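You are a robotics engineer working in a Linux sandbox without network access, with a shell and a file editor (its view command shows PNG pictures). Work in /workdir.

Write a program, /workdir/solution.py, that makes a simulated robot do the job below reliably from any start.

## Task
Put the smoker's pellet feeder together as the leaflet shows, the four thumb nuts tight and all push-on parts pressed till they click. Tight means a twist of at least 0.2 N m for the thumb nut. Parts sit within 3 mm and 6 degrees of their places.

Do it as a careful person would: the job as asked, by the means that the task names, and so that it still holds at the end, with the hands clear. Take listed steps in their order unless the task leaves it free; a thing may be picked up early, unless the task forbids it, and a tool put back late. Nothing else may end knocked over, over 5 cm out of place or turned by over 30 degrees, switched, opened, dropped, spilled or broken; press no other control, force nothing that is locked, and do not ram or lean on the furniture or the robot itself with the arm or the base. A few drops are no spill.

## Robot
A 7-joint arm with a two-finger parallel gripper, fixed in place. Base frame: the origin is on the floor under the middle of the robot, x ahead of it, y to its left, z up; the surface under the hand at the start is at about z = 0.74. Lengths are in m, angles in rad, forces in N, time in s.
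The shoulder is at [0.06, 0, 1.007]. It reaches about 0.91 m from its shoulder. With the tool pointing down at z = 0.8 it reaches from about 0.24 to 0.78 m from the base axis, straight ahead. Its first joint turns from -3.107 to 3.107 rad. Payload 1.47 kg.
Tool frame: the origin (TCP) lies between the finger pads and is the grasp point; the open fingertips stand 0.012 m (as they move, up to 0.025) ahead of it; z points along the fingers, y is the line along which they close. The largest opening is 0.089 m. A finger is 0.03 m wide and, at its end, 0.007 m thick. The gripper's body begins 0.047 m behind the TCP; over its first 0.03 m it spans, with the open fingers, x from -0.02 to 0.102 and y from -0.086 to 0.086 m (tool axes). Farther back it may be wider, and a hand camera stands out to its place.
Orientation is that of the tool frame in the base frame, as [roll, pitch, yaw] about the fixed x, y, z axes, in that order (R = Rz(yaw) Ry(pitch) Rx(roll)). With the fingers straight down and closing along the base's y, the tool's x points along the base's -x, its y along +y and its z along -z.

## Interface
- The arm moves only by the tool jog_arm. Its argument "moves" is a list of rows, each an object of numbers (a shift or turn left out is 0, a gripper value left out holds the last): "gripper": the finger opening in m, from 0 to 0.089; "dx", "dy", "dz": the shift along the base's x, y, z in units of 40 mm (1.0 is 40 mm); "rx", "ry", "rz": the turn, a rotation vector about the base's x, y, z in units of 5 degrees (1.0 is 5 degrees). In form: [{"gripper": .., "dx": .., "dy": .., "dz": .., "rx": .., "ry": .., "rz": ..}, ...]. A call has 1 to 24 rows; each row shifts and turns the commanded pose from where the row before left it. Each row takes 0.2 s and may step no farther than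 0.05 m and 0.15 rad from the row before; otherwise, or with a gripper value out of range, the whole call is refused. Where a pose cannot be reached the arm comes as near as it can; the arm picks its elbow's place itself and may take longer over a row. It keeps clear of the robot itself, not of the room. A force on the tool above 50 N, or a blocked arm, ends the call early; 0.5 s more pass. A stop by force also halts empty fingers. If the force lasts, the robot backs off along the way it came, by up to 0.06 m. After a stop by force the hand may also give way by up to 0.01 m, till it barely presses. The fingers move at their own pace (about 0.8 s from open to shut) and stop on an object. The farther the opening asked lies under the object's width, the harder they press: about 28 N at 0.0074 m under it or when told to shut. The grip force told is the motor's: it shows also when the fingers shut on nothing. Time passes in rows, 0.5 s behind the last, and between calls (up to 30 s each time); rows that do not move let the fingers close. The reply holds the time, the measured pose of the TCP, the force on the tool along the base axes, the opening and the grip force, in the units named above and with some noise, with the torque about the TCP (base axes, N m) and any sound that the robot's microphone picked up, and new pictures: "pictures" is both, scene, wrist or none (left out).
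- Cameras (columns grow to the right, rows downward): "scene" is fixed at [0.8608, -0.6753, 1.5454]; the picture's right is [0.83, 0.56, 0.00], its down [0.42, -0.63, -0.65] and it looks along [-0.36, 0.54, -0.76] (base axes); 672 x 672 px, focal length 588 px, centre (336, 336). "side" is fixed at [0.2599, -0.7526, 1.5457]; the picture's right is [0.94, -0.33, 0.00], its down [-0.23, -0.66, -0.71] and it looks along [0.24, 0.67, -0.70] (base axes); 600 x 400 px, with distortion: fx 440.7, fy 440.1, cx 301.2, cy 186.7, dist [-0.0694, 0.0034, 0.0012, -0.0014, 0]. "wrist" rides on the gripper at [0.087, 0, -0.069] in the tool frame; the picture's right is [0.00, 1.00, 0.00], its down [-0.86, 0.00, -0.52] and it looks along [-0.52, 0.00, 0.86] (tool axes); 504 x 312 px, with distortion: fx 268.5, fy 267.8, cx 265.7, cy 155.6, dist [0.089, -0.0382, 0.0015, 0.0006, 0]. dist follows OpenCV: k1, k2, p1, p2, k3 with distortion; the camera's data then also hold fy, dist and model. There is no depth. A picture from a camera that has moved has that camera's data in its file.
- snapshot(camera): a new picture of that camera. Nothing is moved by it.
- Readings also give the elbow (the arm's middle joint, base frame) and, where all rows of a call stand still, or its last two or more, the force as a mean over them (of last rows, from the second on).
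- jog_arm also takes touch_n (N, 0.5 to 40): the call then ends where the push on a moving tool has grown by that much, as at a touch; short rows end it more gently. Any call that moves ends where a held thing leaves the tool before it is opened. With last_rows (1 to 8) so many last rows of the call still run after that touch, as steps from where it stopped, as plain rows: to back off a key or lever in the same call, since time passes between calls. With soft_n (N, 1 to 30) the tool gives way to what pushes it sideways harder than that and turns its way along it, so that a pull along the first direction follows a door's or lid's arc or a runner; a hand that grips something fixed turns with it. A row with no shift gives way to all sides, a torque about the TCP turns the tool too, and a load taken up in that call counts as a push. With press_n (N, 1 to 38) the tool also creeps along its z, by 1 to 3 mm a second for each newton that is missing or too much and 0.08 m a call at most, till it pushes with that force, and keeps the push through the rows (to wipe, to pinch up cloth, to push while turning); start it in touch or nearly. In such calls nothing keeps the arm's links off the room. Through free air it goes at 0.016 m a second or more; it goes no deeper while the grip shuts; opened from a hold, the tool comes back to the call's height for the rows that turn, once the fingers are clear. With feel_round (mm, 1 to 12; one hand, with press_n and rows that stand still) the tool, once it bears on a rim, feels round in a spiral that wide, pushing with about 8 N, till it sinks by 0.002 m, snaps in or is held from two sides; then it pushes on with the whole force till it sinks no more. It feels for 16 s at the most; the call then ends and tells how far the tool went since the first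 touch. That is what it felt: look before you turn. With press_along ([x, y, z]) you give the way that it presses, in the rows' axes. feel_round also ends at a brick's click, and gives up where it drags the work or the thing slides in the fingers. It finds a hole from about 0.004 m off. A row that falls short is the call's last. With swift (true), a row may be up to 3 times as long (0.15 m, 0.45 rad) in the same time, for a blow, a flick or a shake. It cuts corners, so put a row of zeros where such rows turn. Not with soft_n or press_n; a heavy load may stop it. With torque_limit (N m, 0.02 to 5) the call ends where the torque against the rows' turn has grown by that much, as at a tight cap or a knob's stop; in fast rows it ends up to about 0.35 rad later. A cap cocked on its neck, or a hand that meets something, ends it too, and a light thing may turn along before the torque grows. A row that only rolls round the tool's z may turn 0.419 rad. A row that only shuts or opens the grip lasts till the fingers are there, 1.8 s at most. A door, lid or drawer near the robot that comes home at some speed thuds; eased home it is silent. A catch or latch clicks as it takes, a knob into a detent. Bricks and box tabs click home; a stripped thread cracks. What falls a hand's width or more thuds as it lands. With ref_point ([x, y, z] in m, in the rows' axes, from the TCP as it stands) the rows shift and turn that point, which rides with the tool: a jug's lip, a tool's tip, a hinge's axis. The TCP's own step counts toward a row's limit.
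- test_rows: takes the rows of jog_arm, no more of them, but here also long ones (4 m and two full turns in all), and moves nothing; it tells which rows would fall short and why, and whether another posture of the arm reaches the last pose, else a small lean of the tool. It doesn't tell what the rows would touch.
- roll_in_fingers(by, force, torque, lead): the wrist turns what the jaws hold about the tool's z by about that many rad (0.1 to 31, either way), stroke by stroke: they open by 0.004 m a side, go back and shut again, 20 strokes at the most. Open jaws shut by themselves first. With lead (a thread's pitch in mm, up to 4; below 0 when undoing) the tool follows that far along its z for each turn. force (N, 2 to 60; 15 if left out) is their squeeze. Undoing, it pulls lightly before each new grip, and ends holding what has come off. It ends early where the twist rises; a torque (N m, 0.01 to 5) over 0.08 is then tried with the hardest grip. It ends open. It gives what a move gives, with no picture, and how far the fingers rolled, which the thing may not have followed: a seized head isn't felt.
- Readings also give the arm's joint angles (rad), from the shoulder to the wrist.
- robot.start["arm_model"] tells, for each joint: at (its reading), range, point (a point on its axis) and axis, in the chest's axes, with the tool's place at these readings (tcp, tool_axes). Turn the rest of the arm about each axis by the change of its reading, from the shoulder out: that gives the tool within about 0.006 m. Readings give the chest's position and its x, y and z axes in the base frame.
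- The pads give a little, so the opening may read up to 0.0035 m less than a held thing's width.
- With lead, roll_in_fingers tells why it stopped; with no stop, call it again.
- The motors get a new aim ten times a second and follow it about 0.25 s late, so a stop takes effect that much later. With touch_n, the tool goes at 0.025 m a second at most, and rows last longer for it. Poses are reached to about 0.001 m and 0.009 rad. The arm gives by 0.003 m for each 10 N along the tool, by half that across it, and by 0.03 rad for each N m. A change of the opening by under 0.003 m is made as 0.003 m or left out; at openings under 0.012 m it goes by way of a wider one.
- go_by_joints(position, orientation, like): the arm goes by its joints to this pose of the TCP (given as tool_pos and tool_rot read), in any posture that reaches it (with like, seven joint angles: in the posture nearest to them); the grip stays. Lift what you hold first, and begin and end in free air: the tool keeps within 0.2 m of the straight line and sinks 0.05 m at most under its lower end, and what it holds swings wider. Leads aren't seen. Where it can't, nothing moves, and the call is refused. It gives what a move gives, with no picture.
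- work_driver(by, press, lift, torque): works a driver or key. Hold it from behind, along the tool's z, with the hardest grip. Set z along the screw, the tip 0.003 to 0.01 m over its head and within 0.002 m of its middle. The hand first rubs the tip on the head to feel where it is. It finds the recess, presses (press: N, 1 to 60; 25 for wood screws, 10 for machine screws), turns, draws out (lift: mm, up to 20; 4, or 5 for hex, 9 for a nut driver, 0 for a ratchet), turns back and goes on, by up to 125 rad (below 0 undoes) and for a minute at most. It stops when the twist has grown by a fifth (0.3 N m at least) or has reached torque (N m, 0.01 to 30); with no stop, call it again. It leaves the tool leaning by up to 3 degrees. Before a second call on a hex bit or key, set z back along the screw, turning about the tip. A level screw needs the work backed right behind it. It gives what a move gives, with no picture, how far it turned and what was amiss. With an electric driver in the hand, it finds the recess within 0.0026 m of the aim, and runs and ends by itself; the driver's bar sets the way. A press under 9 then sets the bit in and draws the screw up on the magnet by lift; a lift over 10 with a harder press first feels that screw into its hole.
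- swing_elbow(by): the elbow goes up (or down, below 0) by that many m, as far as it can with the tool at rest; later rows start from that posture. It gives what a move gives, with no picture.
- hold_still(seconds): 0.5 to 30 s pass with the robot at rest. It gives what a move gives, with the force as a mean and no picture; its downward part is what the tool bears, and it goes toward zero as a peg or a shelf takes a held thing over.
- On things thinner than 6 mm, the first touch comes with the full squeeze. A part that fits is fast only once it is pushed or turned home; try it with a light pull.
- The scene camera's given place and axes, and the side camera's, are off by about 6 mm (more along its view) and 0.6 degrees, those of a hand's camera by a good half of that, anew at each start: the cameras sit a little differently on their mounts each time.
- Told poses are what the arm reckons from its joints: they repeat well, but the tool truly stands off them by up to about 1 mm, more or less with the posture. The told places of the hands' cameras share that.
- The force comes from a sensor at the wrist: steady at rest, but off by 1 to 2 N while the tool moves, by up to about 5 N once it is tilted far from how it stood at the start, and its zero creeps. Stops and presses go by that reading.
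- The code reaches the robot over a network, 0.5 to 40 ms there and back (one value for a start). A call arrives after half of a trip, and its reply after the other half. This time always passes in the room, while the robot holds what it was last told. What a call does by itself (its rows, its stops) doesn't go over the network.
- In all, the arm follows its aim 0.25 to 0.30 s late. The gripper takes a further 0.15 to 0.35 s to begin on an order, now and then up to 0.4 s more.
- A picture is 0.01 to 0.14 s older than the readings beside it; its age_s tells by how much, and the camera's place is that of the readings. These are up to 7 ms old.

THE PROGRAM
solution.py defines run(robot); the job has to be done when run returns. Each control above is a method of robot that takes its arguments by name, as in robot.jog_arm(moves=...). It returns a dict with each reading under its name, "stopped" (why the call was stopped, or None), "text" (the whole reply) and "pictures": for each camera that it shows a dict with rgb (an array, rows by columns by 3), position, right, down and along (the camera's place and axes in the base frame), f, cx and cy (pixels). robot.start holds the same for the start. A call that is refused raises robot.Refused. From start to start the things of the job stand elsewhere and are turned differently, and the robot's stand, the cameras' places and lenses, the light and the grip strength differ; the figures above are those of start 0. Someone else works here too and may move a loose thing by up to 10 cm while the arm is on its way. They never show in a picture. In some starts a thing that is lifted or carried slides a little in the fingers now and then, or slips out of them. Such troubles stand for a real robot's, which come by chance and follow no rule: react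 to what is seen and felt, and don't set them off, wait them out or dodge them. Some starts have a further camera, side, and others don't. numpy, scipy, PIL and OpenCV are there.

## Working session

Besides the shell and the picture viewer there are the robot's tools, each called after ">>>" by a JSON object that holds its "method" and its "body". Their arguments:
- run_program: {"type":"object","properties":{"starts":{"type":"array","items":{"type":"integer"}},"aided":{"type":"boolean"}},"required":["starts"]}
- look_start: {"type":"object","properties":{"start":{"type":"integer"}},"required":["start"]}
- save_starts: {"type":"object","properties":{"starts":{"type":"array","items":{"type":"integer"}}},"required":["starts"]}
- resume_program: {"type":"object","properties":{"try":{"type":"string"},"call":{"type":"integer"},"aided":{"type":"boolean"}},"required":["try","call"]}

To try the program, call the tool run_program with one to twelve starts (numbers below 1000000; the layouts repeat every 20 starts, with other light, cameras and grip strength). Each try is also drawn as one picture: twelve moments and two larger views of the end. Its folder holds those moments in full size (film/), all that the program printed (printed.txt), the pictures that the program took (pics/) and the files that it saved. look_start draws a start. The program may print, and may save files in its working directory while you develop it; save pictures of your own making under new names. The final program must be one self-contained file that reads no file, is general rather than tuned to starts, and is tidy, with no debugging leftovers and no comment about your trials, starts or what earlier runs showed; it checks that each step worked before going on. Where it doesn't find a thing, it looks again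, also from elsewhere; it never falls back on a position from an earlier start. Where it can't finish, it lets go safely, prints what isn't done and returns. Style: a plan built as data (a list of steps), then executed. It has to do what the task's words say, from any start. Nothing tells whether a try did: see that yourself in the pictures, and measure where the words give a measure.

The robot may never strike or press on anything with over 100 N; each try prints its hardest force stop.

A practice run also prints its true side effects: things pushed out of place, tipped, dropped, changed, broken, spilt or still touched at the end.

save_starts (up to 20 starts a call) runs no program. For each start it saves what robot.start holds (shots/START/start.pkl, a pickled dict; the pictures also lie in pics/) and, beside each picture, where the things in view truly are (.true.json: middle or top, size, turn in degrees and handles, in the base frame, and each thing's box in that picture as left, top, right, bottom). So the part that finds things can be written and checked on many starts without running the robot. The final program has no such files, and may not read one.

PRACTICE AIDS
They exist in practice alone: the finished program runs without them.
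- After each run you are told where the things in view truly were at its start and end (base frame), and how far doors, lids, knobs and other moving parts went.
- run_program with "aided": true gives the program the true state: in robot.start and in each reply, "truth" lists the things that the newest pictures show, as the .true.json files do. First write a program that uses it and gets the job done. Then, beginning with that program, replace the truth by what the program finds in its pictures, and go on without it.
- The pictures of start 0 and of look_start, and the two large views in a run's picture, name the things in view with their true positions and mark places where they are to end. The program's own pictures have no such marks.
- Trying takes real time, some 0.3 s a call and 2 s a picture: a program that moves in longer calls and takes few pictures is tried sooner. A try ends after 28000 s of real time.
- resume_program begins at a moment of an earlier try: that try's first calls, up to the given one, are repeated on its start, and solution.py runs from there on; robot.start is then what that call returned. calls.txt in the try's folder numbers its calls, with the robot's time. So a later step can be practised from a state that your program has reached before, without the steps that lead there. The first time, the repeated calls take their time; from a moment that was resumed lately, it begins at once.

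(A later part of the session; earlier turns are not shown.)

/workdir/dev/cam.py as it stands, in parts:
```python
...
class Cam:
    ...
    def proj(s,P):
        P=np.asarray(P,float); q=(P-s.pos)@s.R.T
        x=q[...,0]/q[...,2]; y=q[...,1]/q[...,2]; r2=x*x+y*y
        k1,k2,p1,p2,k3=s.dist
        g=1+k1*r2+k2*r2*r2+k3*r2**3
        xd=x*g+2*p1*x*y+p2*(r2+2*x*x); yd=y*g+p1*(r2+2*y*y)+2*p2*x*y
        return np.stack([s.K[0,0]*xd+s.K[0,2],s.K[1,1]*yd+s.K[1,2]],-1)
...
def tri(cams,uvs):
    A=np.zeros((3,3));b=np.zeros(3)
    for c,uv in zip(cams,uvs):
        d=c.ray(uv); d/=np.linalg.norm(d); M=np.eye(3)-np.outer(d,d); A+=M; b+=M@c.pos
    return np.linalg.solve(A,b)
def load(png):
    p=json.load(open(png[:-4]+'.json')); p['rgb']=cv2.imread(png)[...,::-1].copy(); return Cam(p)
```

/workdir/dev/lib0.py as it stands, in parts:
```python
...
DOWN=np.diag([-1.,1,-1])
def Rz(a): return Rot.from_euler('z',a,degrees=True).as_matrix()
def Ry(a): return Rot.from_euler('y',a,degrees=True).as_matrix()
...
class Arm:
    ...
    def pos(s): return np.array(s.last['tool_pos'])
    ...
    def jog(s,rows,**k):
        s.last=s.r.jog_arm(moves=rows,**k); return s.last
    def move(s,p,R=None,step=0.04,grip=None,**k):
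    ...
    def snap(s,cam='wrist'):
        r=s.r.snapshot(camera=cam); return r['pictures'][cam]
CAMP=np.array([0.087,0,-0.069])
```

View /tmp/a.png

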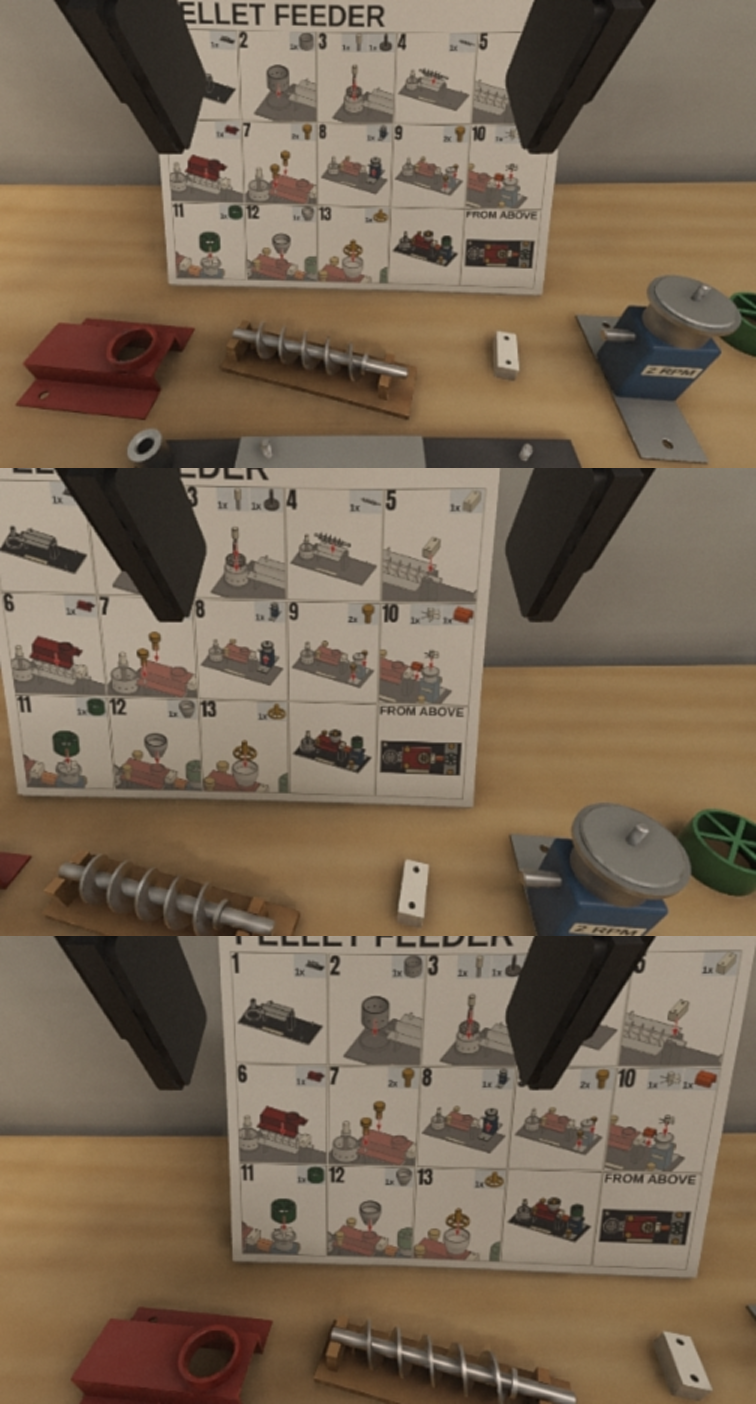

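View /workdir/runs/002_start0/film.png

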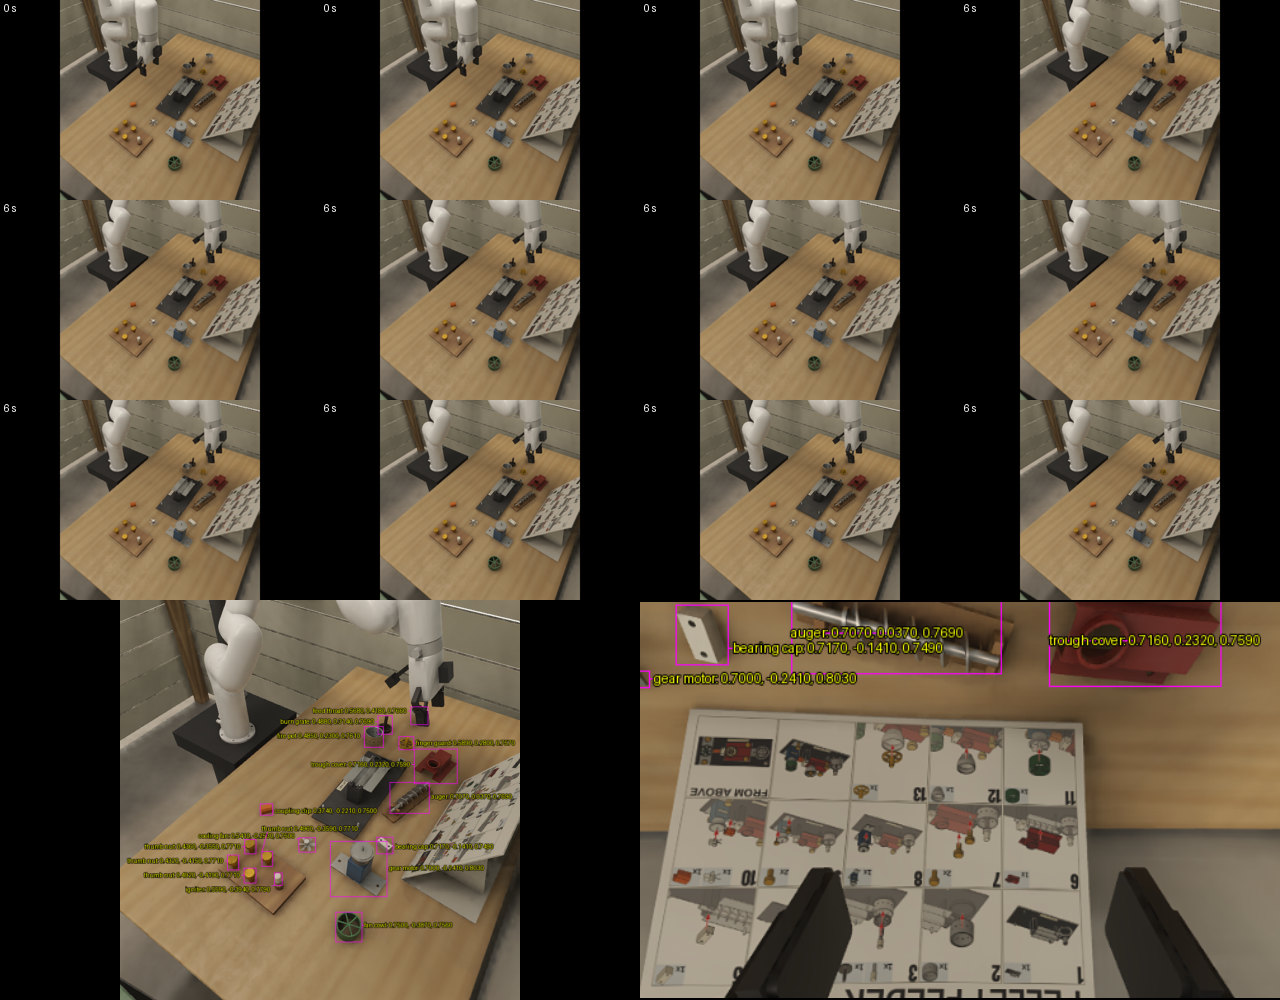

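```bash
cd /workdir/dev; python3 -c "
from cam import *
a=load('../runs/002_start0/pics/004_wrist.png'); b=load('../runs/002_start0/pics/007_wrist.png')
f=lambda u,v:[503-u/1.5,311-v/1.5]
for p,q in [((27,326),(239,321)),((463,329),(686,332)),((491,19),(742,15)),((190,21),(425,16))]:
    print(tri([a,b],[f(*p),f(*q)]))
"
```

```text
[0.82541949 0.21443494 0.73548137]
[ 0.80860073 -0.19809342  0.74564316]
[ 0.94709446 -0.20908658  0.9747847 ]
[0.95994829 0.04145817 0.97316016]
```

```bash
cd /workdir; cat dev/lib0.py > solution.py; cat >> solution.py <<'EOF'
def run(robot):
    a=Arm(robot)
    a.move([0.6,0,1.05],Ry(-19)@DOWN)
    O=np.array([0.8254,0.214,0.742]); ex=np.array([-0.0168,-0.412,0.0])/5; ey=np.array([0.1385,-0.008,0.231])/3
    for row,tilt,cols in ((2,22,range(5)),(1,20,range(4,-1,-1)),(0,8,range(5))):
        R=Ry(-tilt)@DOWN
        for c in cols:
            C=O+ex*(c+.5)+ey*(row+.5)
            cam=C-0.145*(R@np.array([-0.52,0,0.856]))
            p=cam-R@CAMP
            a.move(p,R); print(row,c,p.round(3),a.pos,a.last['stopped']); a.snap()
    a.move([0.6,-0.1,1.05],DOWN)
EOF
```

```text
(no output)
```

>>> {"method": "run_program", "body": {"starts": [0], "aided": true}}

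```text
start 0: the program ran to its end; ended at 22 s after 32 calls; force stops 0; side effects: none; picture: runs/003_start0/film.png
truly, at the start (base frame, m): fire pot middle [0.485, 0.23, 0.761], turned -118.0 degrees; burn grate middle [0.488, 0.314, 0.769], turned -87.0 degrees; auger middle [0.707, 0.037, 0.769], turned -105.0 degrees; trough cover middle [0.716, 0.232, 0.759], turned -97.0 degrees; feed throat middle [0.568, 0.418, 0.766], turned -64.0 degrees; finger guard middle [0.589, 0.28, 0.757], turned -79.0 degrees; gear motor middle [0.7, -0.241, 0.803], turned -94.0 degrees; igniter middle [0.559, -0.394, 0.779], turned -94.0 degrees; bearing cap middle [0.717, -0.141, 0.749], turned -103.0 degrees; coupling clip middle [0.374, -0.221, 0.75], turned -127.0 degrees; cooling fan middle [0.541, -0.253, 0.75], turned -89.0 degrees; fan cowl middle [0.75, -0.387, 0.756], turned -104.0 degrees; thumb nut middle [0.436, -0.355, 0.771], turned -94.0 degrees; thumb nut middle [0.432, -0.415, 0.771], turned -94.0 degrees; thumb nut middle [0.496, -0.359, 0.771], turned -94.0 degrees; thumb nut middle [0.492, -0.419, 0.771], turned -94.0 degrees
truly, at the end (base frame, m): fire pot middle [0.485, 0.23, 0.761], turned -118.0 degrees; burn grate middle [0.488, 0.314, 0.769], turned -87.0 degrees; auger middle [0.707, 0.037, 0.769], turned -105.0 degrees; trough cover middle [0.716, 0.232, 0.759], turned -97.0 degrees; feed throat middle [0.568, 0.418, 0.766], turned -64.0 degrees; finger guard middle [0.589, 0.28, 0.757], turned -79.0 degrees; gear motor middle [0.7, -0.241, 0.803], turned -94.0 degrees; igniter middle [0.559, -0.394, 0.779], turned -94.0 degrees; bearing cap middle [0.717, -0.141, 0.749], turned -103.0 degrees; coupling clip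 middle [0.374, -0.221, 0.75], turned -127.0 degrees; cooling fan middle [0.541, -0.253, 0.75], turned -89.0 degrees; fan cowl middle [0.75, -0.387, 0.756], turned -104.0 degrees; thumb nut middle [0.436, -0.355, 0.771], turned -94.0 degrees; thumb nut middle [0.432, -0.415, 0.771], turned -94.0 degrees; thumb nut middle [0.496, -0.359, 0.771], turned -94.0 degrees; thumb nut middle [0.492, -0.419, 0.771], turned -94.0 degrees
2 0 [0.929 0.166 0.99 ] [0.8225 0.112  1.0076] None
2 1 [0.926 0.084 0.99 ] [0.8234 0.1121 1.0084] None
2 2 [0.923 0.001 0.99 ] [0.8235 0.1118 1.0083] None
2 3 [ 0.919 -0.081  0.99 ] [0.8266 0.1004 1.0068] None
2 4 [ 0.916 -0.163  0.99 ] [0.8344 0.0736 1.0041] None
1 4 [ 0.872 -0.161  0.913] [ 0.8469 -0.0172  0.9688] None
1 3 [ 0.875 -0.078  0.913] [ 0.8483 -0.0239  0.9613] None
1 2 [0.878 0.004 0.913] [ 0.8485 -0.0222  0.9597] None
1 1 [0.882 0.086 0.913] [ 0.8499 -0.0121  0.954 ] None
1 0 [0.885 0.169 0.913] [ 0.8498 -0.0059  0.9502] None
0 0 [0.851 0.171 0.837] [0.8479 0.007  0.9435] None
0 1 [0.847 0.089 0.837] [0.8459 0.0136 0.9336] None
0 2 [0.844 0.007 0.837] [0.8432 0.0125 0.9228] None
0 3 [ 0.841 -0.076  0.837] [0.8412 0.0056 0.915 ] None
0 4 [ 0.837 -0.158  0.837] [ 0.8392 -0.0157  0.9035] None
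```

```bash
cd /workdir; cat dev/lib0.py > solution.py; cat >> solution.py <<'EOF'
def run(robot):
    a=Arm(robot)
    a.move([0.6,0,1.05],Ry(-19)@DOWN)
    print(robot.test_rows(moves=[{'dx':10.0}]))
    O=np.array([0.8254,0.214,0.742]); ex=np.array([-0.0168,-0.412,0.0])/5; ey=np.array([0.1385,-0.008,0.231])/3
    for row,tilt,dist,cols in ((2,52,0.19,range(5)),(1,42,0.17,range(4,-1,-1)),(0,28,0.165,range(5))):
        for c in cols:
            C=O+ex*(c+.5)+ey*(row+.5)
            R=Rz(np.degrees(np.arctan2(C[1],C[0]))*0.7)@Ry(-tilt)@DOWN
            cam=C-dist*(R@np.array([-0.52,0,0.856]))
            p=cam-R@CAMP
            a.move(p,R); print(row,c,p.round(3),a.pos,a.last['stopped']); a.snap()
    a.move([0.6,-0.1,1.05],DOWN)
EOF
```

```text
(no output)
```

>>> {"method": "run_program", "body": {"starts": [0], "aided": true}}

```text
start 0: the program ran to its end; ended at 26 s after 33 calls; force stops 0; side effects: none; picture: runs/004_start0/film.png
truly, at the start (base frame, m): fire pot middle [0.485, 0.23, 0.761], turned -118.0 degrees; burn grate middle [0.488, 0.314, 0.769], turned -87.0 degrees; auger middle [0.707, 0.037, 0.769], turned -105.0 degrees; trough cover middle [0.716, 0.232, 0.759], turned -97.0 degrees; feed throat middle [0.568, 0.418, 0.766], turned -64.0 degrees; finger guard middle [0.589, 0.28, 0.757], turned -79.0 degrees; gear motor middle [0.7, -0.241, 0.803], turned -94.0 degrees; igniter middle [0.559, -0.394, 0.779], turned -94.0 degrees; bearing cap middle [0.717, -0.141, 0.749], turned -103.0 degrees; coupling clip middle [0.374, -0.221, 0.75], turned -127.0 degrees; cooling fan middle [0.541, -0.253, 0.75], turned -89.0 degrees; fan cowl middle [0.75, -0.387, 0.756], turned -104.0 degrees; thumb nut middle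 [0.436, -0.355, 0.771], turned -94.0 degrees; thumb nut middle [0.432, -0.415, 0.771], turned -94.0 degrees; thumb nut middle [0.496, -0.359, 0.771], turned -94.0 degrees; thumb nut middle [0.492, -0.419, 0.771], turned -94.0 degrees
truly, at the end (base frame, m): fire pot middle [0.485, 0.23, 0.761], turned -118.0 degrees; burn grate middle [0.488, 0.314, 0.769], turned -87.0 degrees; auger middle [0.707, 0.037, 0.769], turned -105.0 degrees; trough cover middle [0.716, 0.232, 0.759], turned -97.0 degrees; feed throat middle [0.568, 0.418, 0.766], turned -64.0 degrees; finger guard middle [0.589, 0.28, 0.757], turned -79.0 degrees; gear motor middle [0.7, -0.241, 0.803], turned -94.0 degrees; igniter middle [0.559, -0.394, 0.779], turned -94.0 degrees; bearing cap middle [0.717, -0.141, 0.749], turned -103.0 degrees; coupling clip middle [0.374, -0.221, 0.75], turned -127.0 degrees; cooling fan middle [0.541, -0.253, 0.75], turned -89.0 degrees; fan cowl middle [0.75, -0.387, 0.756], turned -104.0 degrees; thumb nut middle [0.436, -0.355, 0.771], turned -94.0 degrees; thumb nut middle [0.432, -0.415, 0.771], turned -94.0 degrees; thumb nut middle [0.496, -0.359, 0.771], turned -94.0 degrees; thumb nut middle [0.492, -0.419, 0.771], turned -94.0 degrees
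68, 0.418, 0.766], 'size': [0.058, 0.058, 0.052], 'yaw': -64.0, 'tilt': 0, 'foot_top_z': [0.74, 0.792]}, {'name': 'finger guard', 'centre': [0.589, 0.28, 0.757], 'size': [0.051, 0.051, 0.034], 'yaw': -79.0, 'tilt': 0, 'foot_top_z': [0.74, 0.774]}, {'name': 'gear motor', 'centre': [0.7, -0.241, 0.803], 'size': [0.075, 0.14, 0.126], 'yaw': -94.0, 'tilt': 0, 'foot_top_z': [0.74, 0.866]}, {'name': 'igniter', 'centre': [0.559, -0.394, 0.779], 'size': [0.016, 0.016, 0.054], 'yaw': -94.0, 'tilt': 0, 'foot_top_z': [0.752, 0.806]}, {'name': 'bearing cap', 'centre': [0.717, -0.141, 0.749], 'size': [0.018, 0.04, 0.018], 'yaw': -103.0, 'tilt': 0, 'foot_top_z': [0.74, 0.758]}, {'name': 'coupling clip', 'centre': [0.374, -0.221, 0.75], 'size': [0.032, 0.022, 0.02], 'yaw': -127.0, 'tilt': 0, 'foot_top_z': [0.74, 0.76]}, {'name': 'cooling fan', 'centre': [0.541, -0.253, 0.75], 'size': [0.045, 0.043, 0.02], 'yaw': -89.0, 'tilt': 0, 'foot_top_z': [0.74, 0.76]}, {'name': 'fan cowl', 'centre': [0.75, -0.387, 0.756], 'size': [0.056, 0.056, 0.032], 'yaw': -104.0, 'tilt': 0, 'foot_top_z': [0.74, 0.772]}, {'name': 'thumb nut', 'centre': [0.436, -0.355, 0.771], 'size': [0.026, 0.026, 0.038], 'yaw': -94.0, 'tilt': 0, 'foot_top_z': [0.752, 0.79]}, {'name': 'thumb nut', 'centre': [0.432, -0.415, 0.771], 'size': [0.026, 0.026, 0.038], 'yaw': -94.0, 'tilt': 0, 'foot_top_z': [0.752, 0.79]}, {'name': 'thumb nut', 'centre': [0.496, -0.359, 0.771], 'size': [0.026, 0.026, 0.038], 'yaw': -94.0, 'tilt': 0, 'foot_top_z': [0.752, 0.79]}, {'name': 'thumb nut', 'centre': [0.492, -0.419, 0.771], 'size': [0.026, 0.026, 0.038], 'yaw': -94.0, 'tilt': 0, 'foot_top_z': [0.752, 0.79]}], 'pictures': {}}
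2 0 [0.859 0.156 0.983] [0.8591 0.1562 0.9824] None
2 1 [0.855 0.079 0.983] [0.8547 0.0795 0.9837] None
2 2 [0.851 0.001 0.983] [0.8513 0.0013 0.9813] None
2 3 [ 0.848 -0.076  0.983] [ 0.8486 -0.076   0.9832] None
2 4 [ 0.845 -0.154  0.983] [ 0.8446 -0.1534  0.9829] None
1 4 [ 0.828 -0.154  0.913] [ 0.8272 -0.1547  0.9137] None
1 3 [ 0.831 -0.075  0.913] [ 0.8313 -0.0757  0.9127] None
1 2 [0.834 0.004 0.913] [0.8338 0.0047 0.9132] None
1 1 [0.837 0.083 0.913] [0.8375 0.0819 0.9141] None
1 0 [0.841 0.162 0.913] [0.8408 0.1623 0.9137] None
0 0 [0.814 0.167 0.845] [0.8148 0.1675 0.845 ] None
0 1 [0.811 0.087 0.845] [0.8104 0.0863 0.8449] None
0 2 [0.807 0.006 0.845] [0.8076 0.0064 0.8452] None
0 3 [ 0.804 -0.074  0.845] [ 0.8039 -0.073   0.8441] None
0 4 [ 0.801 -0.154  0.845] [ 0.8013 -0.1542  0.8452] None
```

```bash
cd /workdir/dev; head -c 600 ../runs/004_start0/printed.txt; echo; cat > leaf.py <<'EOF'
from cam import *
import glob
f=sorted(glob.glob('../runs/004_start0/pics/*wrist.png'))[1:]
O=np.array([0.8254,0.214,0.742]); ex=np.array([-0.0168,-0.412,0.0])/5; ey=np.array([0.1385,-0.008,0.231])/3
order=[(2,c) for c in range(5)]+[(1,c) for c in range(4,-1,-1)]+[(0,c) for c in range(5)]
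T={}
for (r,c),fn in zip(order,f):
    cam=load(fn); N=520
    u,v=np.meshgrid(np.linspace(-.05,1.05,N),np.linspace(1.05,-.05,N))
    P=O+ex*(c+u[...,None])+ey*(r+v[...,None])
    uv=cam.proj(P).astype(np.float32)
    im=cv2.remap(cam.rgb[...,::-1].copy(),uv[...,0],uv[...,1],cv2.INTER_LANCZOS4)
    T[(2-r)*5+c]=cv2.convertScaleAbs(im,alpha=1.45)
cv2.imwrite('/tmp/l0.png',np.vstack([np.hstack([T[i] for i in (0,1,2)]),np.hstack([T[i] for i in (3,4,5)])]))
cv2.imwrite('/tmp/l1.png',np.vstack([np.hstack([T[i] for i in (6,7,8)]),np.hstack([T[i] for i in (9,10,11)])]))
cv2.imwrite('/tmp/l2.png',np.hstack([T[i] for i in (12,13,14)]))
EOF
python3 leaf.py
```

```text
{'stopped': None, 'text': 'would fall short: row 1 (row 1: joint 7 at its end (1 is at the shoulder); short by 0.191 m and 0.0 rad; no clear posture reaches the last pose from here)', 'would fall short': 'row 1 (row 1: joint 7 at its end (1 is at the shoulder); short by 0.191 m and 0.0 rad; no clear posture reaches the last pose from here)', 'truth': [{'name': 'fire pot', 'centre': [0.485, 0.23, 0.761], 'size': [0.06, 0.06, 0.042], 'yaw': -118.0, 'tilt': 0, 'foot_top_z': [0.74, 0.782]}, {'name': 'burn grate', 'centre': [0.488, 0.314, 0.769], 'size': [0.052, 0.052, 0.058], 'yaw': -87.0, 'tilt':
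```

View /tmp/l0.png

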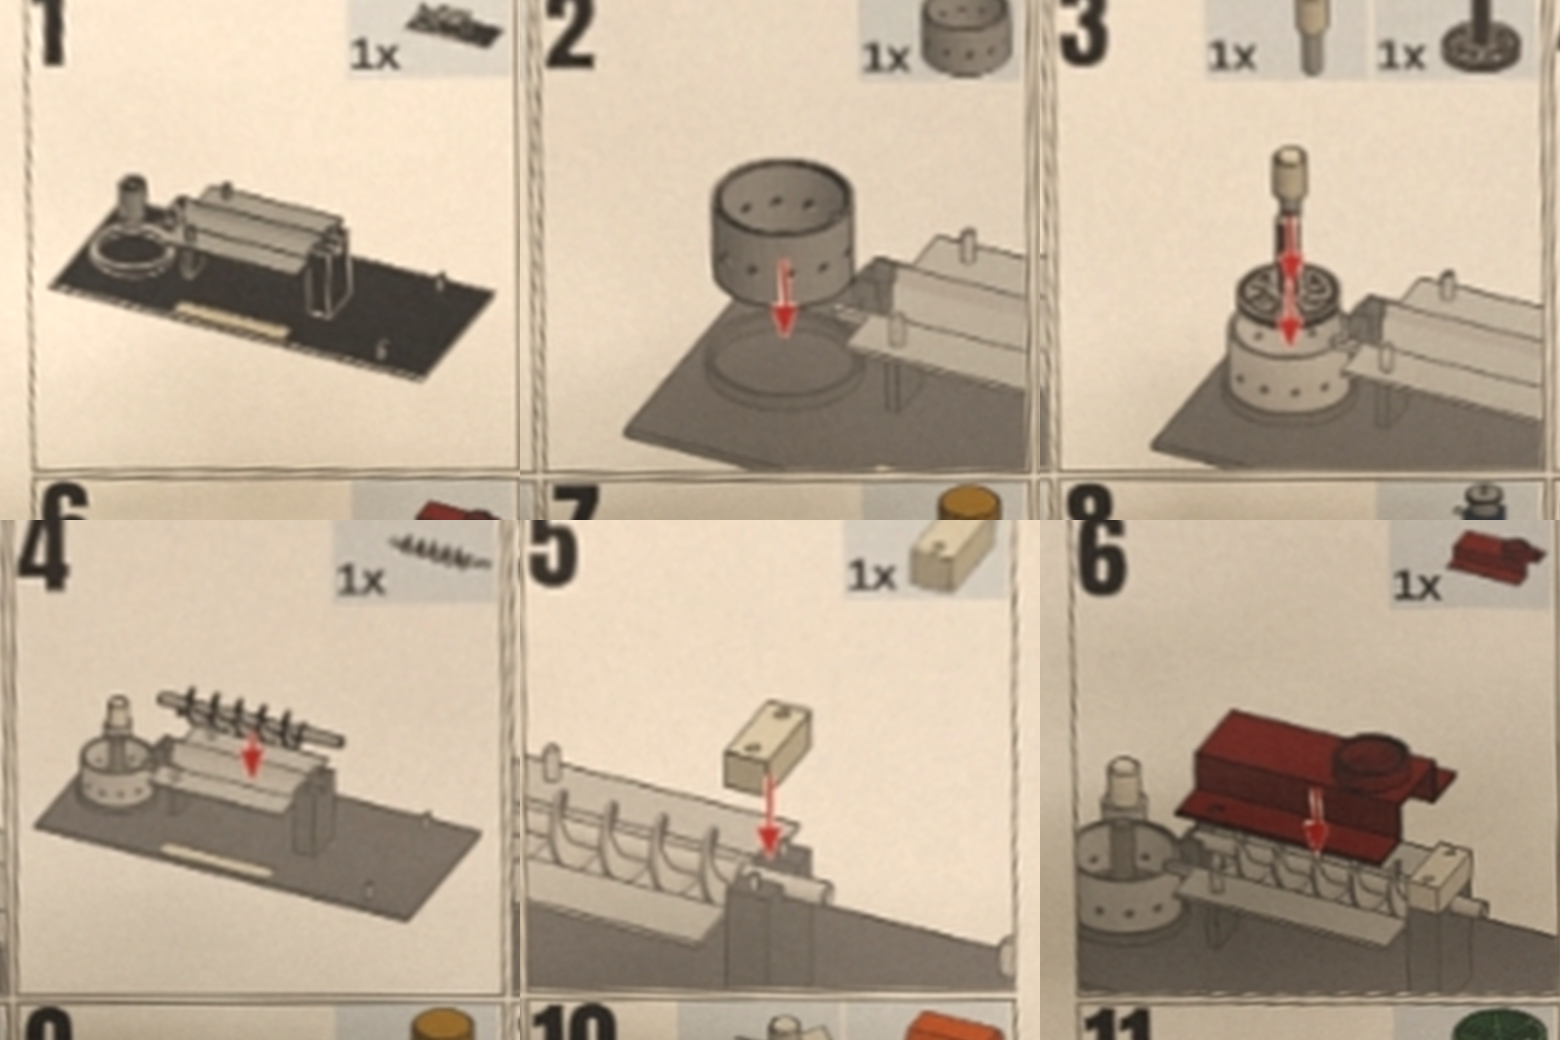

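View /tmp/l1.png

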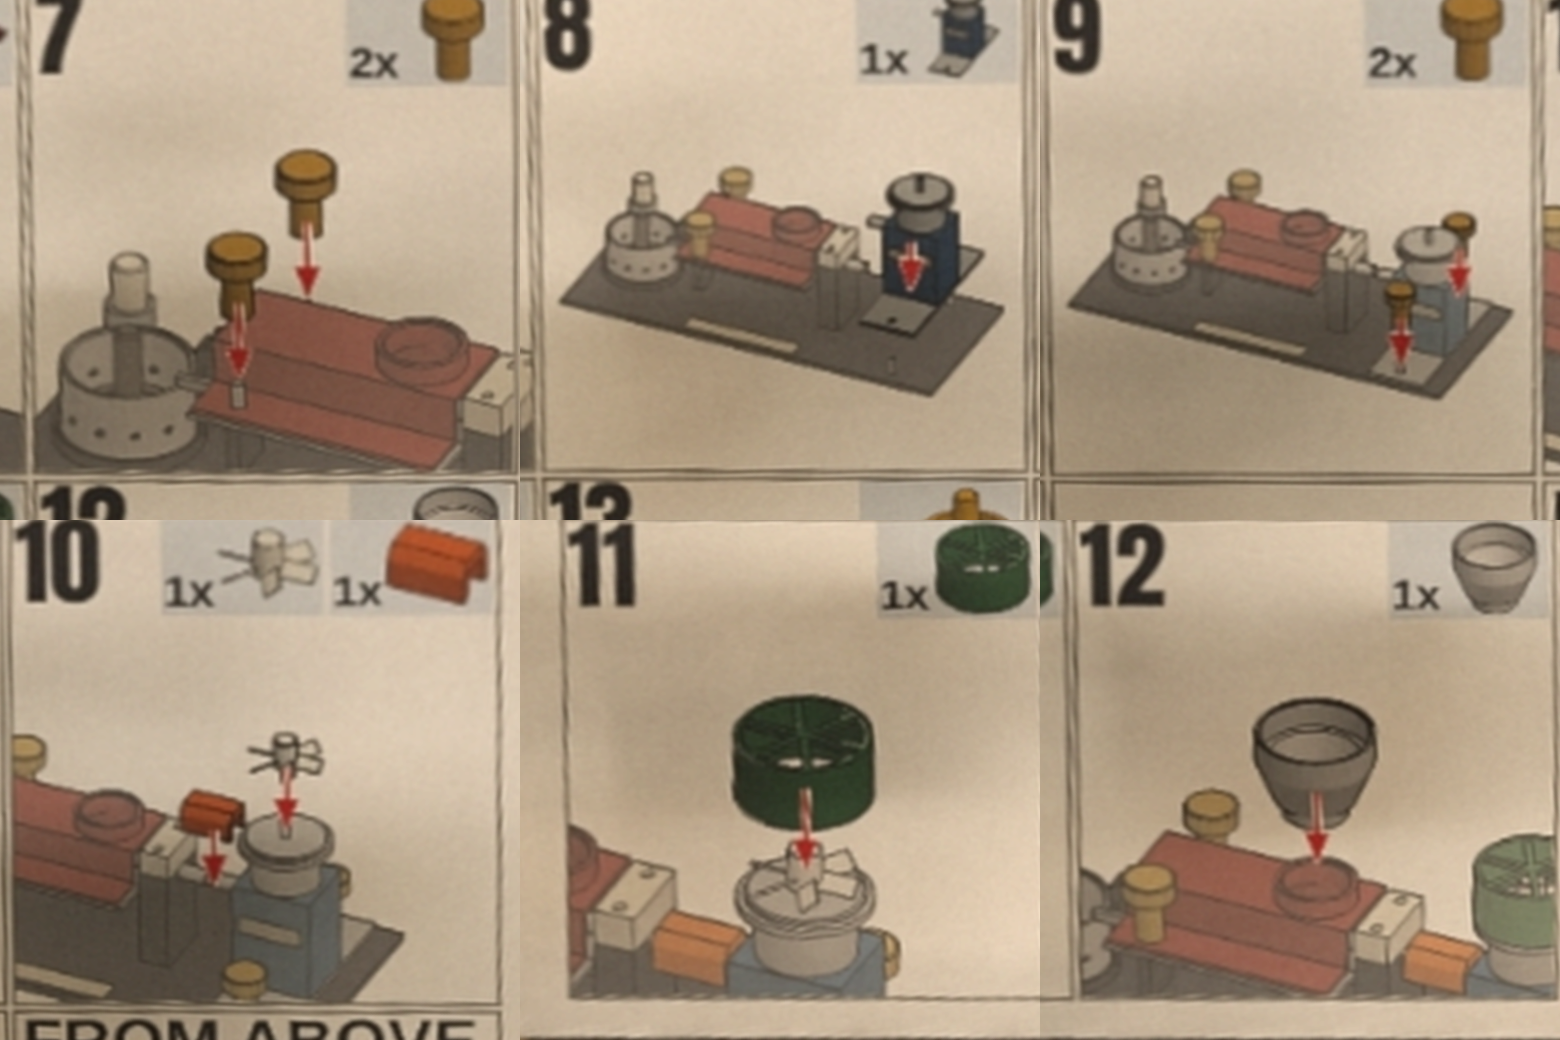

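View /tmp/l2.png

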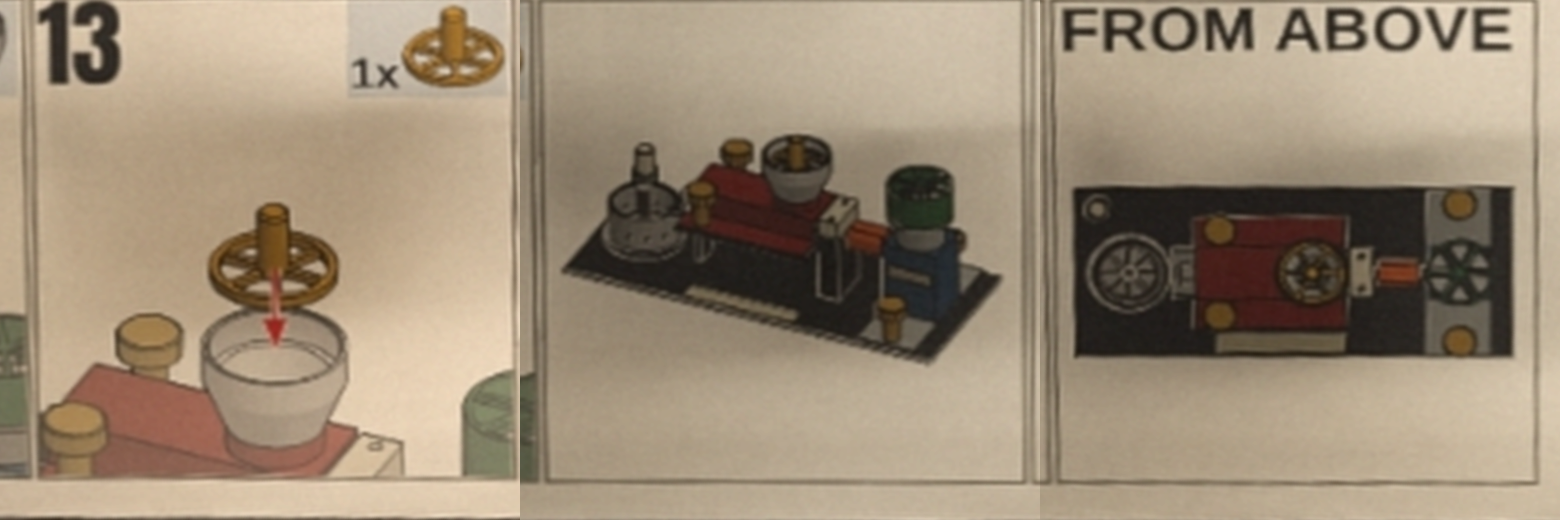

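```bash
cd /workdir; cat >> dev/lib0.py <<'EOF'
def yaw_of(R): return np.degrees(np.arctan2(-R[1,0],-R[0,0]))
class Arm2(Arm):
    """keeps an unwrapped yaw"""
    def __init__(s,robot):
        super().__init__(robot); s.yaw=yaw_of(s.R); s.tilt=0
        j=s.last['joint angles']; az=np.degrees(np.arctan2(s.pos[1],s.pos[0]))
        want=az+180-np.degrees(j[6]); s.yaw+=360*np.round((want-s.yaw)/360)
    def go(s,p,yaw=None,tilt=0,grip=None,step=0.04,**k):
        yaw=s.yaw if yaw is None else yaw
        p=np.array(p,float); p0=s.pos; Rp=s.R
        n=int(max(1,np.ceil(np.linalg.norm(p-p0)/step),np.ceil(np.hypot(yaw-s.yaw,tilt-s.tilt)/7.5)))
        rows=[]
        for i in range(1,n+1):
            R=Rz(s.yaw+(yaw-s.yaw)*i/n)@Ry(-(s.tilt+(tilt-s.tilt)*i/n))@DOWN
            w=Rot.from_matrix(R@Rp.T).as_rotvec(); Rp=R
            row=dict(zip(['dx','dy','dz','rx','ry','rz'],[float(x) for x in np.r_[(p-p0)/n/0.04,np.degrees(w)/5]]))
            if grip is not None: row['gripper']=grip
            rows.append(row)
        for i in range(0,n,24):
            s.jog(rows[i:i+24],**k)
            if s.last['stopped']: print('STOP',s.last['stopped']); break
        s.yaw=yaw; s.tilt=tilt
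        e=np.linalg.norm(s.pos-p)
        if e>0.003 and not k: print('SHORT',p,yaw,tilt,s.last['text'])
        return s.last
    def view(s,C,yaw,tilt=0,dist=0.168):
        R=Rz(yaw)@Ry(-tilt)@DOWN
        p=np.array(C)-dist*(R@np.array([-0.518,0,0.8554]))-R@CAMP
        return p
EOF
cat dev/lib0.py > solution.py; cat >> solution.py <<'EOF'
def run(robot):
    a=Arm2(robot)
    a.go([0.5,-0.1,1.05],90)
    n=0
    def shot(tag,C,yaw,tilt=0,dist=0.168):
        p=a.view(C,yaw,tilt,dist)
        a.go(p,yaw,tilt); pic=a.snap(); 
        pickle.dump((pic,a.last['tool_pos'],a.last['tool_rot'],a.last['joint angles']),open(f'{tag}_{yaw}_{tilt}.pkl','wb'))
    for yaw in (90,180,270,345):
        shot('baseall',[0.56,0.02,0.76],yaw,0,0.33)
    for yaw in (340,270,180,90,30):
        for tag,C in (('baseA',[0.58,0.14,0.77]),('baseB',[0.57,0.05,0.79]),('baseC',[0.565,-0.02,0.79]),('baseD',[0.56,-0.11,0.77])):
            shot(tag,C,yaw,0,0.17)
    for tag,C in (('baseA',[0.58,0.14,0.78]),('baseB',[0.57,0.05,0.79]),('baseC',[0.565,-0.02,0.79])):
        shot(tag,C,30,30,0.17)
    for tag,C in (('baseA',[0.58,0.14,0.78]),('baseB',[0.57,0.05,0.79]),('baseC',[0.565,-0.02,0.79])):
        shot(tag,C,90,-25,0.16)
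    a.go([0.5,-0.1,1.05],90)
EOF
```

```text
(no output)
```

>>> {"method": "run_program", "body": {"starts": [0]}}

```text
start 0: the program ran to its end; ended at 56 s after 62 calls; force stops 0; side effects: none; picture: runs/005_start0/film.png
truly, at the start (base frame, m): fire pot middle [0.485, 0.23, 0.761], turned -118.0 degrees; burn grate middle [0.488, 0.314, 0.769], turned -87.0 degrees; auger middle [0.707, 0.037, 0.769], turned -105.0 degrees; trough cover middle [0.716, 0.232, 0.759], turned -97.0 degrees; feed throat middle [0.568, 0.418, 0.766], turned -64.0 degrees; finger guard middle [0.589, 0.28, 0.757], turned -79.0 degrees; gear motor middle [0.7, -0.241, 0.803], turned -94.0 degrees; igniter middle [0.559, -0.394, 0.779], turned -94.0 degrees; bearing cap middle [0.717, -0.141, 0.749], turned -103.0 degrees; coupling clip middle [0.374, -0.221, 0.75], turned -127.0 degrees; cooling fan middle [0.541, -0.253, 0.75], turned -89.0 degrees; fan cowl middle [0.75, -0.387, 0.756], turned -104.0 degrees; thumb nut middle [0.436, -0.355, 0.771], turned -94.0 degrees; thumb nut middle [0.432, -0.415, 0.771], turned -94.0 degrees; thumb nut middle [0.496, -0.359, 0.771], turned -94.0 degrees; thumb nut middle [0.492, -0.419, 0.771], turned -94.0 degrees
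truly, at the end (base frame, m): fire pot middle [0.485, 0.23, 0.761], turned -118.0 degrees; burn grate middle [0.488, 0.314, 0.769], turned -87.0 degrees; auger middle [0.707, 0.037, 0.769], turned -105.0 degrees; trough cover middle [0.716, 0.232, 0.759], turned -97.0 degrees; feed throat middle [0.568, 0.418, 0.766], turned -64.0 degrees; finger guard middle [0.589, 0.28, 0.757], turned -79.0 degrees; gear motor middle [0.7, -0.241, 0.803], turned -94.0 degrees; igniter middle [0.559, -0.394, 0.779], turned -94.0 degrees; bearing cap middle [0.717, -0.141, 0.749], turned -103.0 degrees; coupling clip middle [0.374, -0.221, 0.75], turned -127.0 degrees; cooling fan middle [0.541, -0.253, 0.75], turned -89.0 degrees; fan cowl middle [0.75, -0.387, 0.756], turned -104.0 degrees; thumb nut middle [0.436, -0.355, 0.771], turned -94.0 degrees; thumb nut middle [0.432, -0.415, 0.771], turned -94.0 degrees; thumb nut middle [0.496, -0.359, 0.771], turned -94.0 degrees; thumb nut middle [0.492, -0.419, 0.771], turned -94.0 degrees
```

```bash
cd /workdir; ls runs/005_start0 . ; cat > dev/mont.py <<'EOF'
import sys,pickle,cv2,numpy as np
def mont(files,cols=2,s=1.5,crop=None,gain=1.3,out='/tmp/a.png'):
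    ims=[]
    for f in files:
        im=pickle.load(open(f,'rb'))[0]['rgb'][...,::-1] if f.endswith('pkl') else cv2.imread(f)
        if crop: im=im[crop[1]:crop[3],crop[0]:crop[2]]
        im=cv2.resize(np.ascontiguousarray(im),None,fx=s,fy=s,interpolation=cv2.INTER_CUBIC)
        im=(255*np.clip(im/255*gain,0,1)**0.75).astype(np.uint8)
        cv2.putText(im,f.split('/')[-1][:-4],(5,15),0,0.5,(255,255,0),1)
        ims.append(im)
    while len(ims)%cols: ims.append(np.zeros_like(ims[0]))
    cv2.imwrite(out,np.vstack([np.hstack(ims[i:i+cols]) for i in range(0,len(ims),cols)]))
if __name__=='__main__': mont(sys.argv[1:])
EOF
python3 dev/mont.py runs/005_start0/baseall_{90,180,270,345}_0.pkl runs/005_start0/base{A,C}_30_30.pkl
```

```text
.:
dev
pics
runs
shots
solution.py
start0

runs/005_start0:
baseA_180_0.pkl
baseA_270_0.pkl
baseA_30_0.pkl
baseA_30_30.pkl
baseA_340_0.pkl
baseA_90_-25.pkl
baseA_90_0.pkl
baseB_180_0.pkl
baseB_270_0.pkl
baseB_30_0.pkl
baseB_30_30.pkl
baseB_340_0.pkl
baseB_90_-25.pkl
baseB_90_0.pkl
baseC_180_0.pkl
baseC_270_0.pkl
baseC_30_0.pkl
baseC_30_30.pkl
baseC_340_0.pkl
baseC_90_-25.pkl
baseC_90_0.pkl
baseD_180_0.pkl
baseD_270_0.pkl
baseD_30_0.pkl
baseD_340_0.pkl
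baseD_90_0.pkl
baseall_180_0.pkl
baseall_270_0.pkl
baseall_345_0.pkl
baseall_90_0.pkl
calls.txt
film
film.png
pics
printed.txt
solution.py
```

View /tmp/a.png

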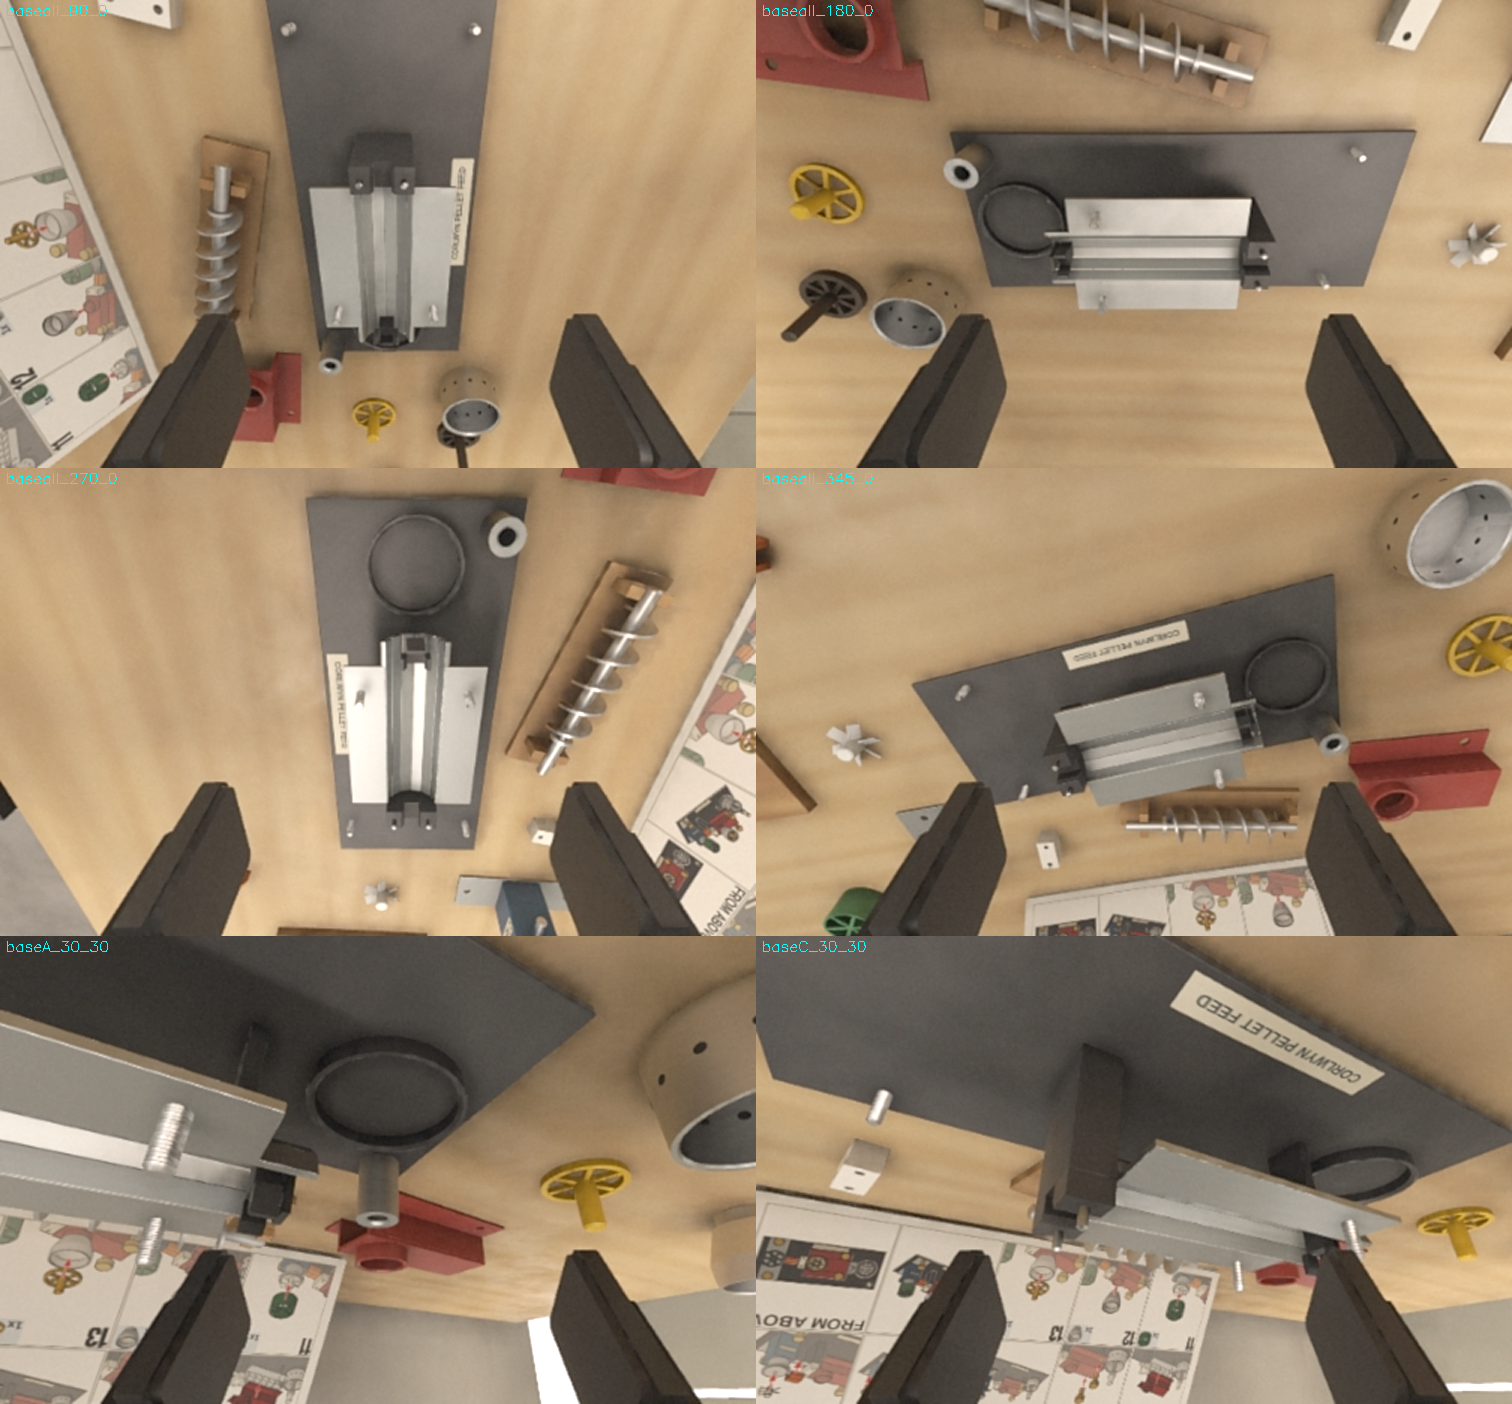

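```bash
cd /workdir; python3 dev/mont.py runs/005_start0/base{A,B,C,D}_90_0.pkl runs/005_start0/base{A,C}_90_-25.pkl; cat dev/lib0.py > solution.py; cat >> solution.py <<'EOF'
def run(robot):
    a=Arm2(robot)
    a.go([0.5,-0.1,1.05],90)
    def shot(tag,C,yaw,tilt=0,dist=0.168):
        p=a.view(C,yaw,tilt,dist)
        a.go(p,yaw,tilt); pic=a.snap(); 
        pickle.dump((pic,a.last['tool_pos'],a.last['tool_rot'],a.last['joint angles']),open(f'{tag}_{yaw}_{tilt}.pkl','wb'))
    T={t['name']:t['centre'] for t in robot.start['truth']}
    P=[('pot','fire pot',.16),('grate','burn grate',.16),('throat','feed throat',.16),('guard','finger guard',.15),('cover','trough cover',.17),('auger','auger',.17),('cap','bearing cap',.15),('motor','gear motor',.22),('cowl','fan cowl',.16),('ign','igniter',.16),('nut','thumb nut',.16),('fan','cooling fan',.14),('clip','coupling clip',.14)]
    for yaw,tilt,rev in ((90,0,0),(180,0,1),(270,0,0),(60,25,1),(60,-25,0)):
        for tag,name,d in (P[::-1] if rev else P):
            if tag=='cap': d=0.25 if yaw!=180 else 0.24
            p=a.view(T[name],yaw,tilt,d)
            a.go([*a.pos[:2],max(a.pos[2],0.95)],a.yaw,a.tilt); a.go([p[0],p[1],max(p[2],0.95)],yaw,tilt)
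            shot(tag,T[name],yaw,tilt,d)
    a.go([*a.pos[:2],1.0],a.yaw,a.tilt)
EOF
```

```text
(no output)
```

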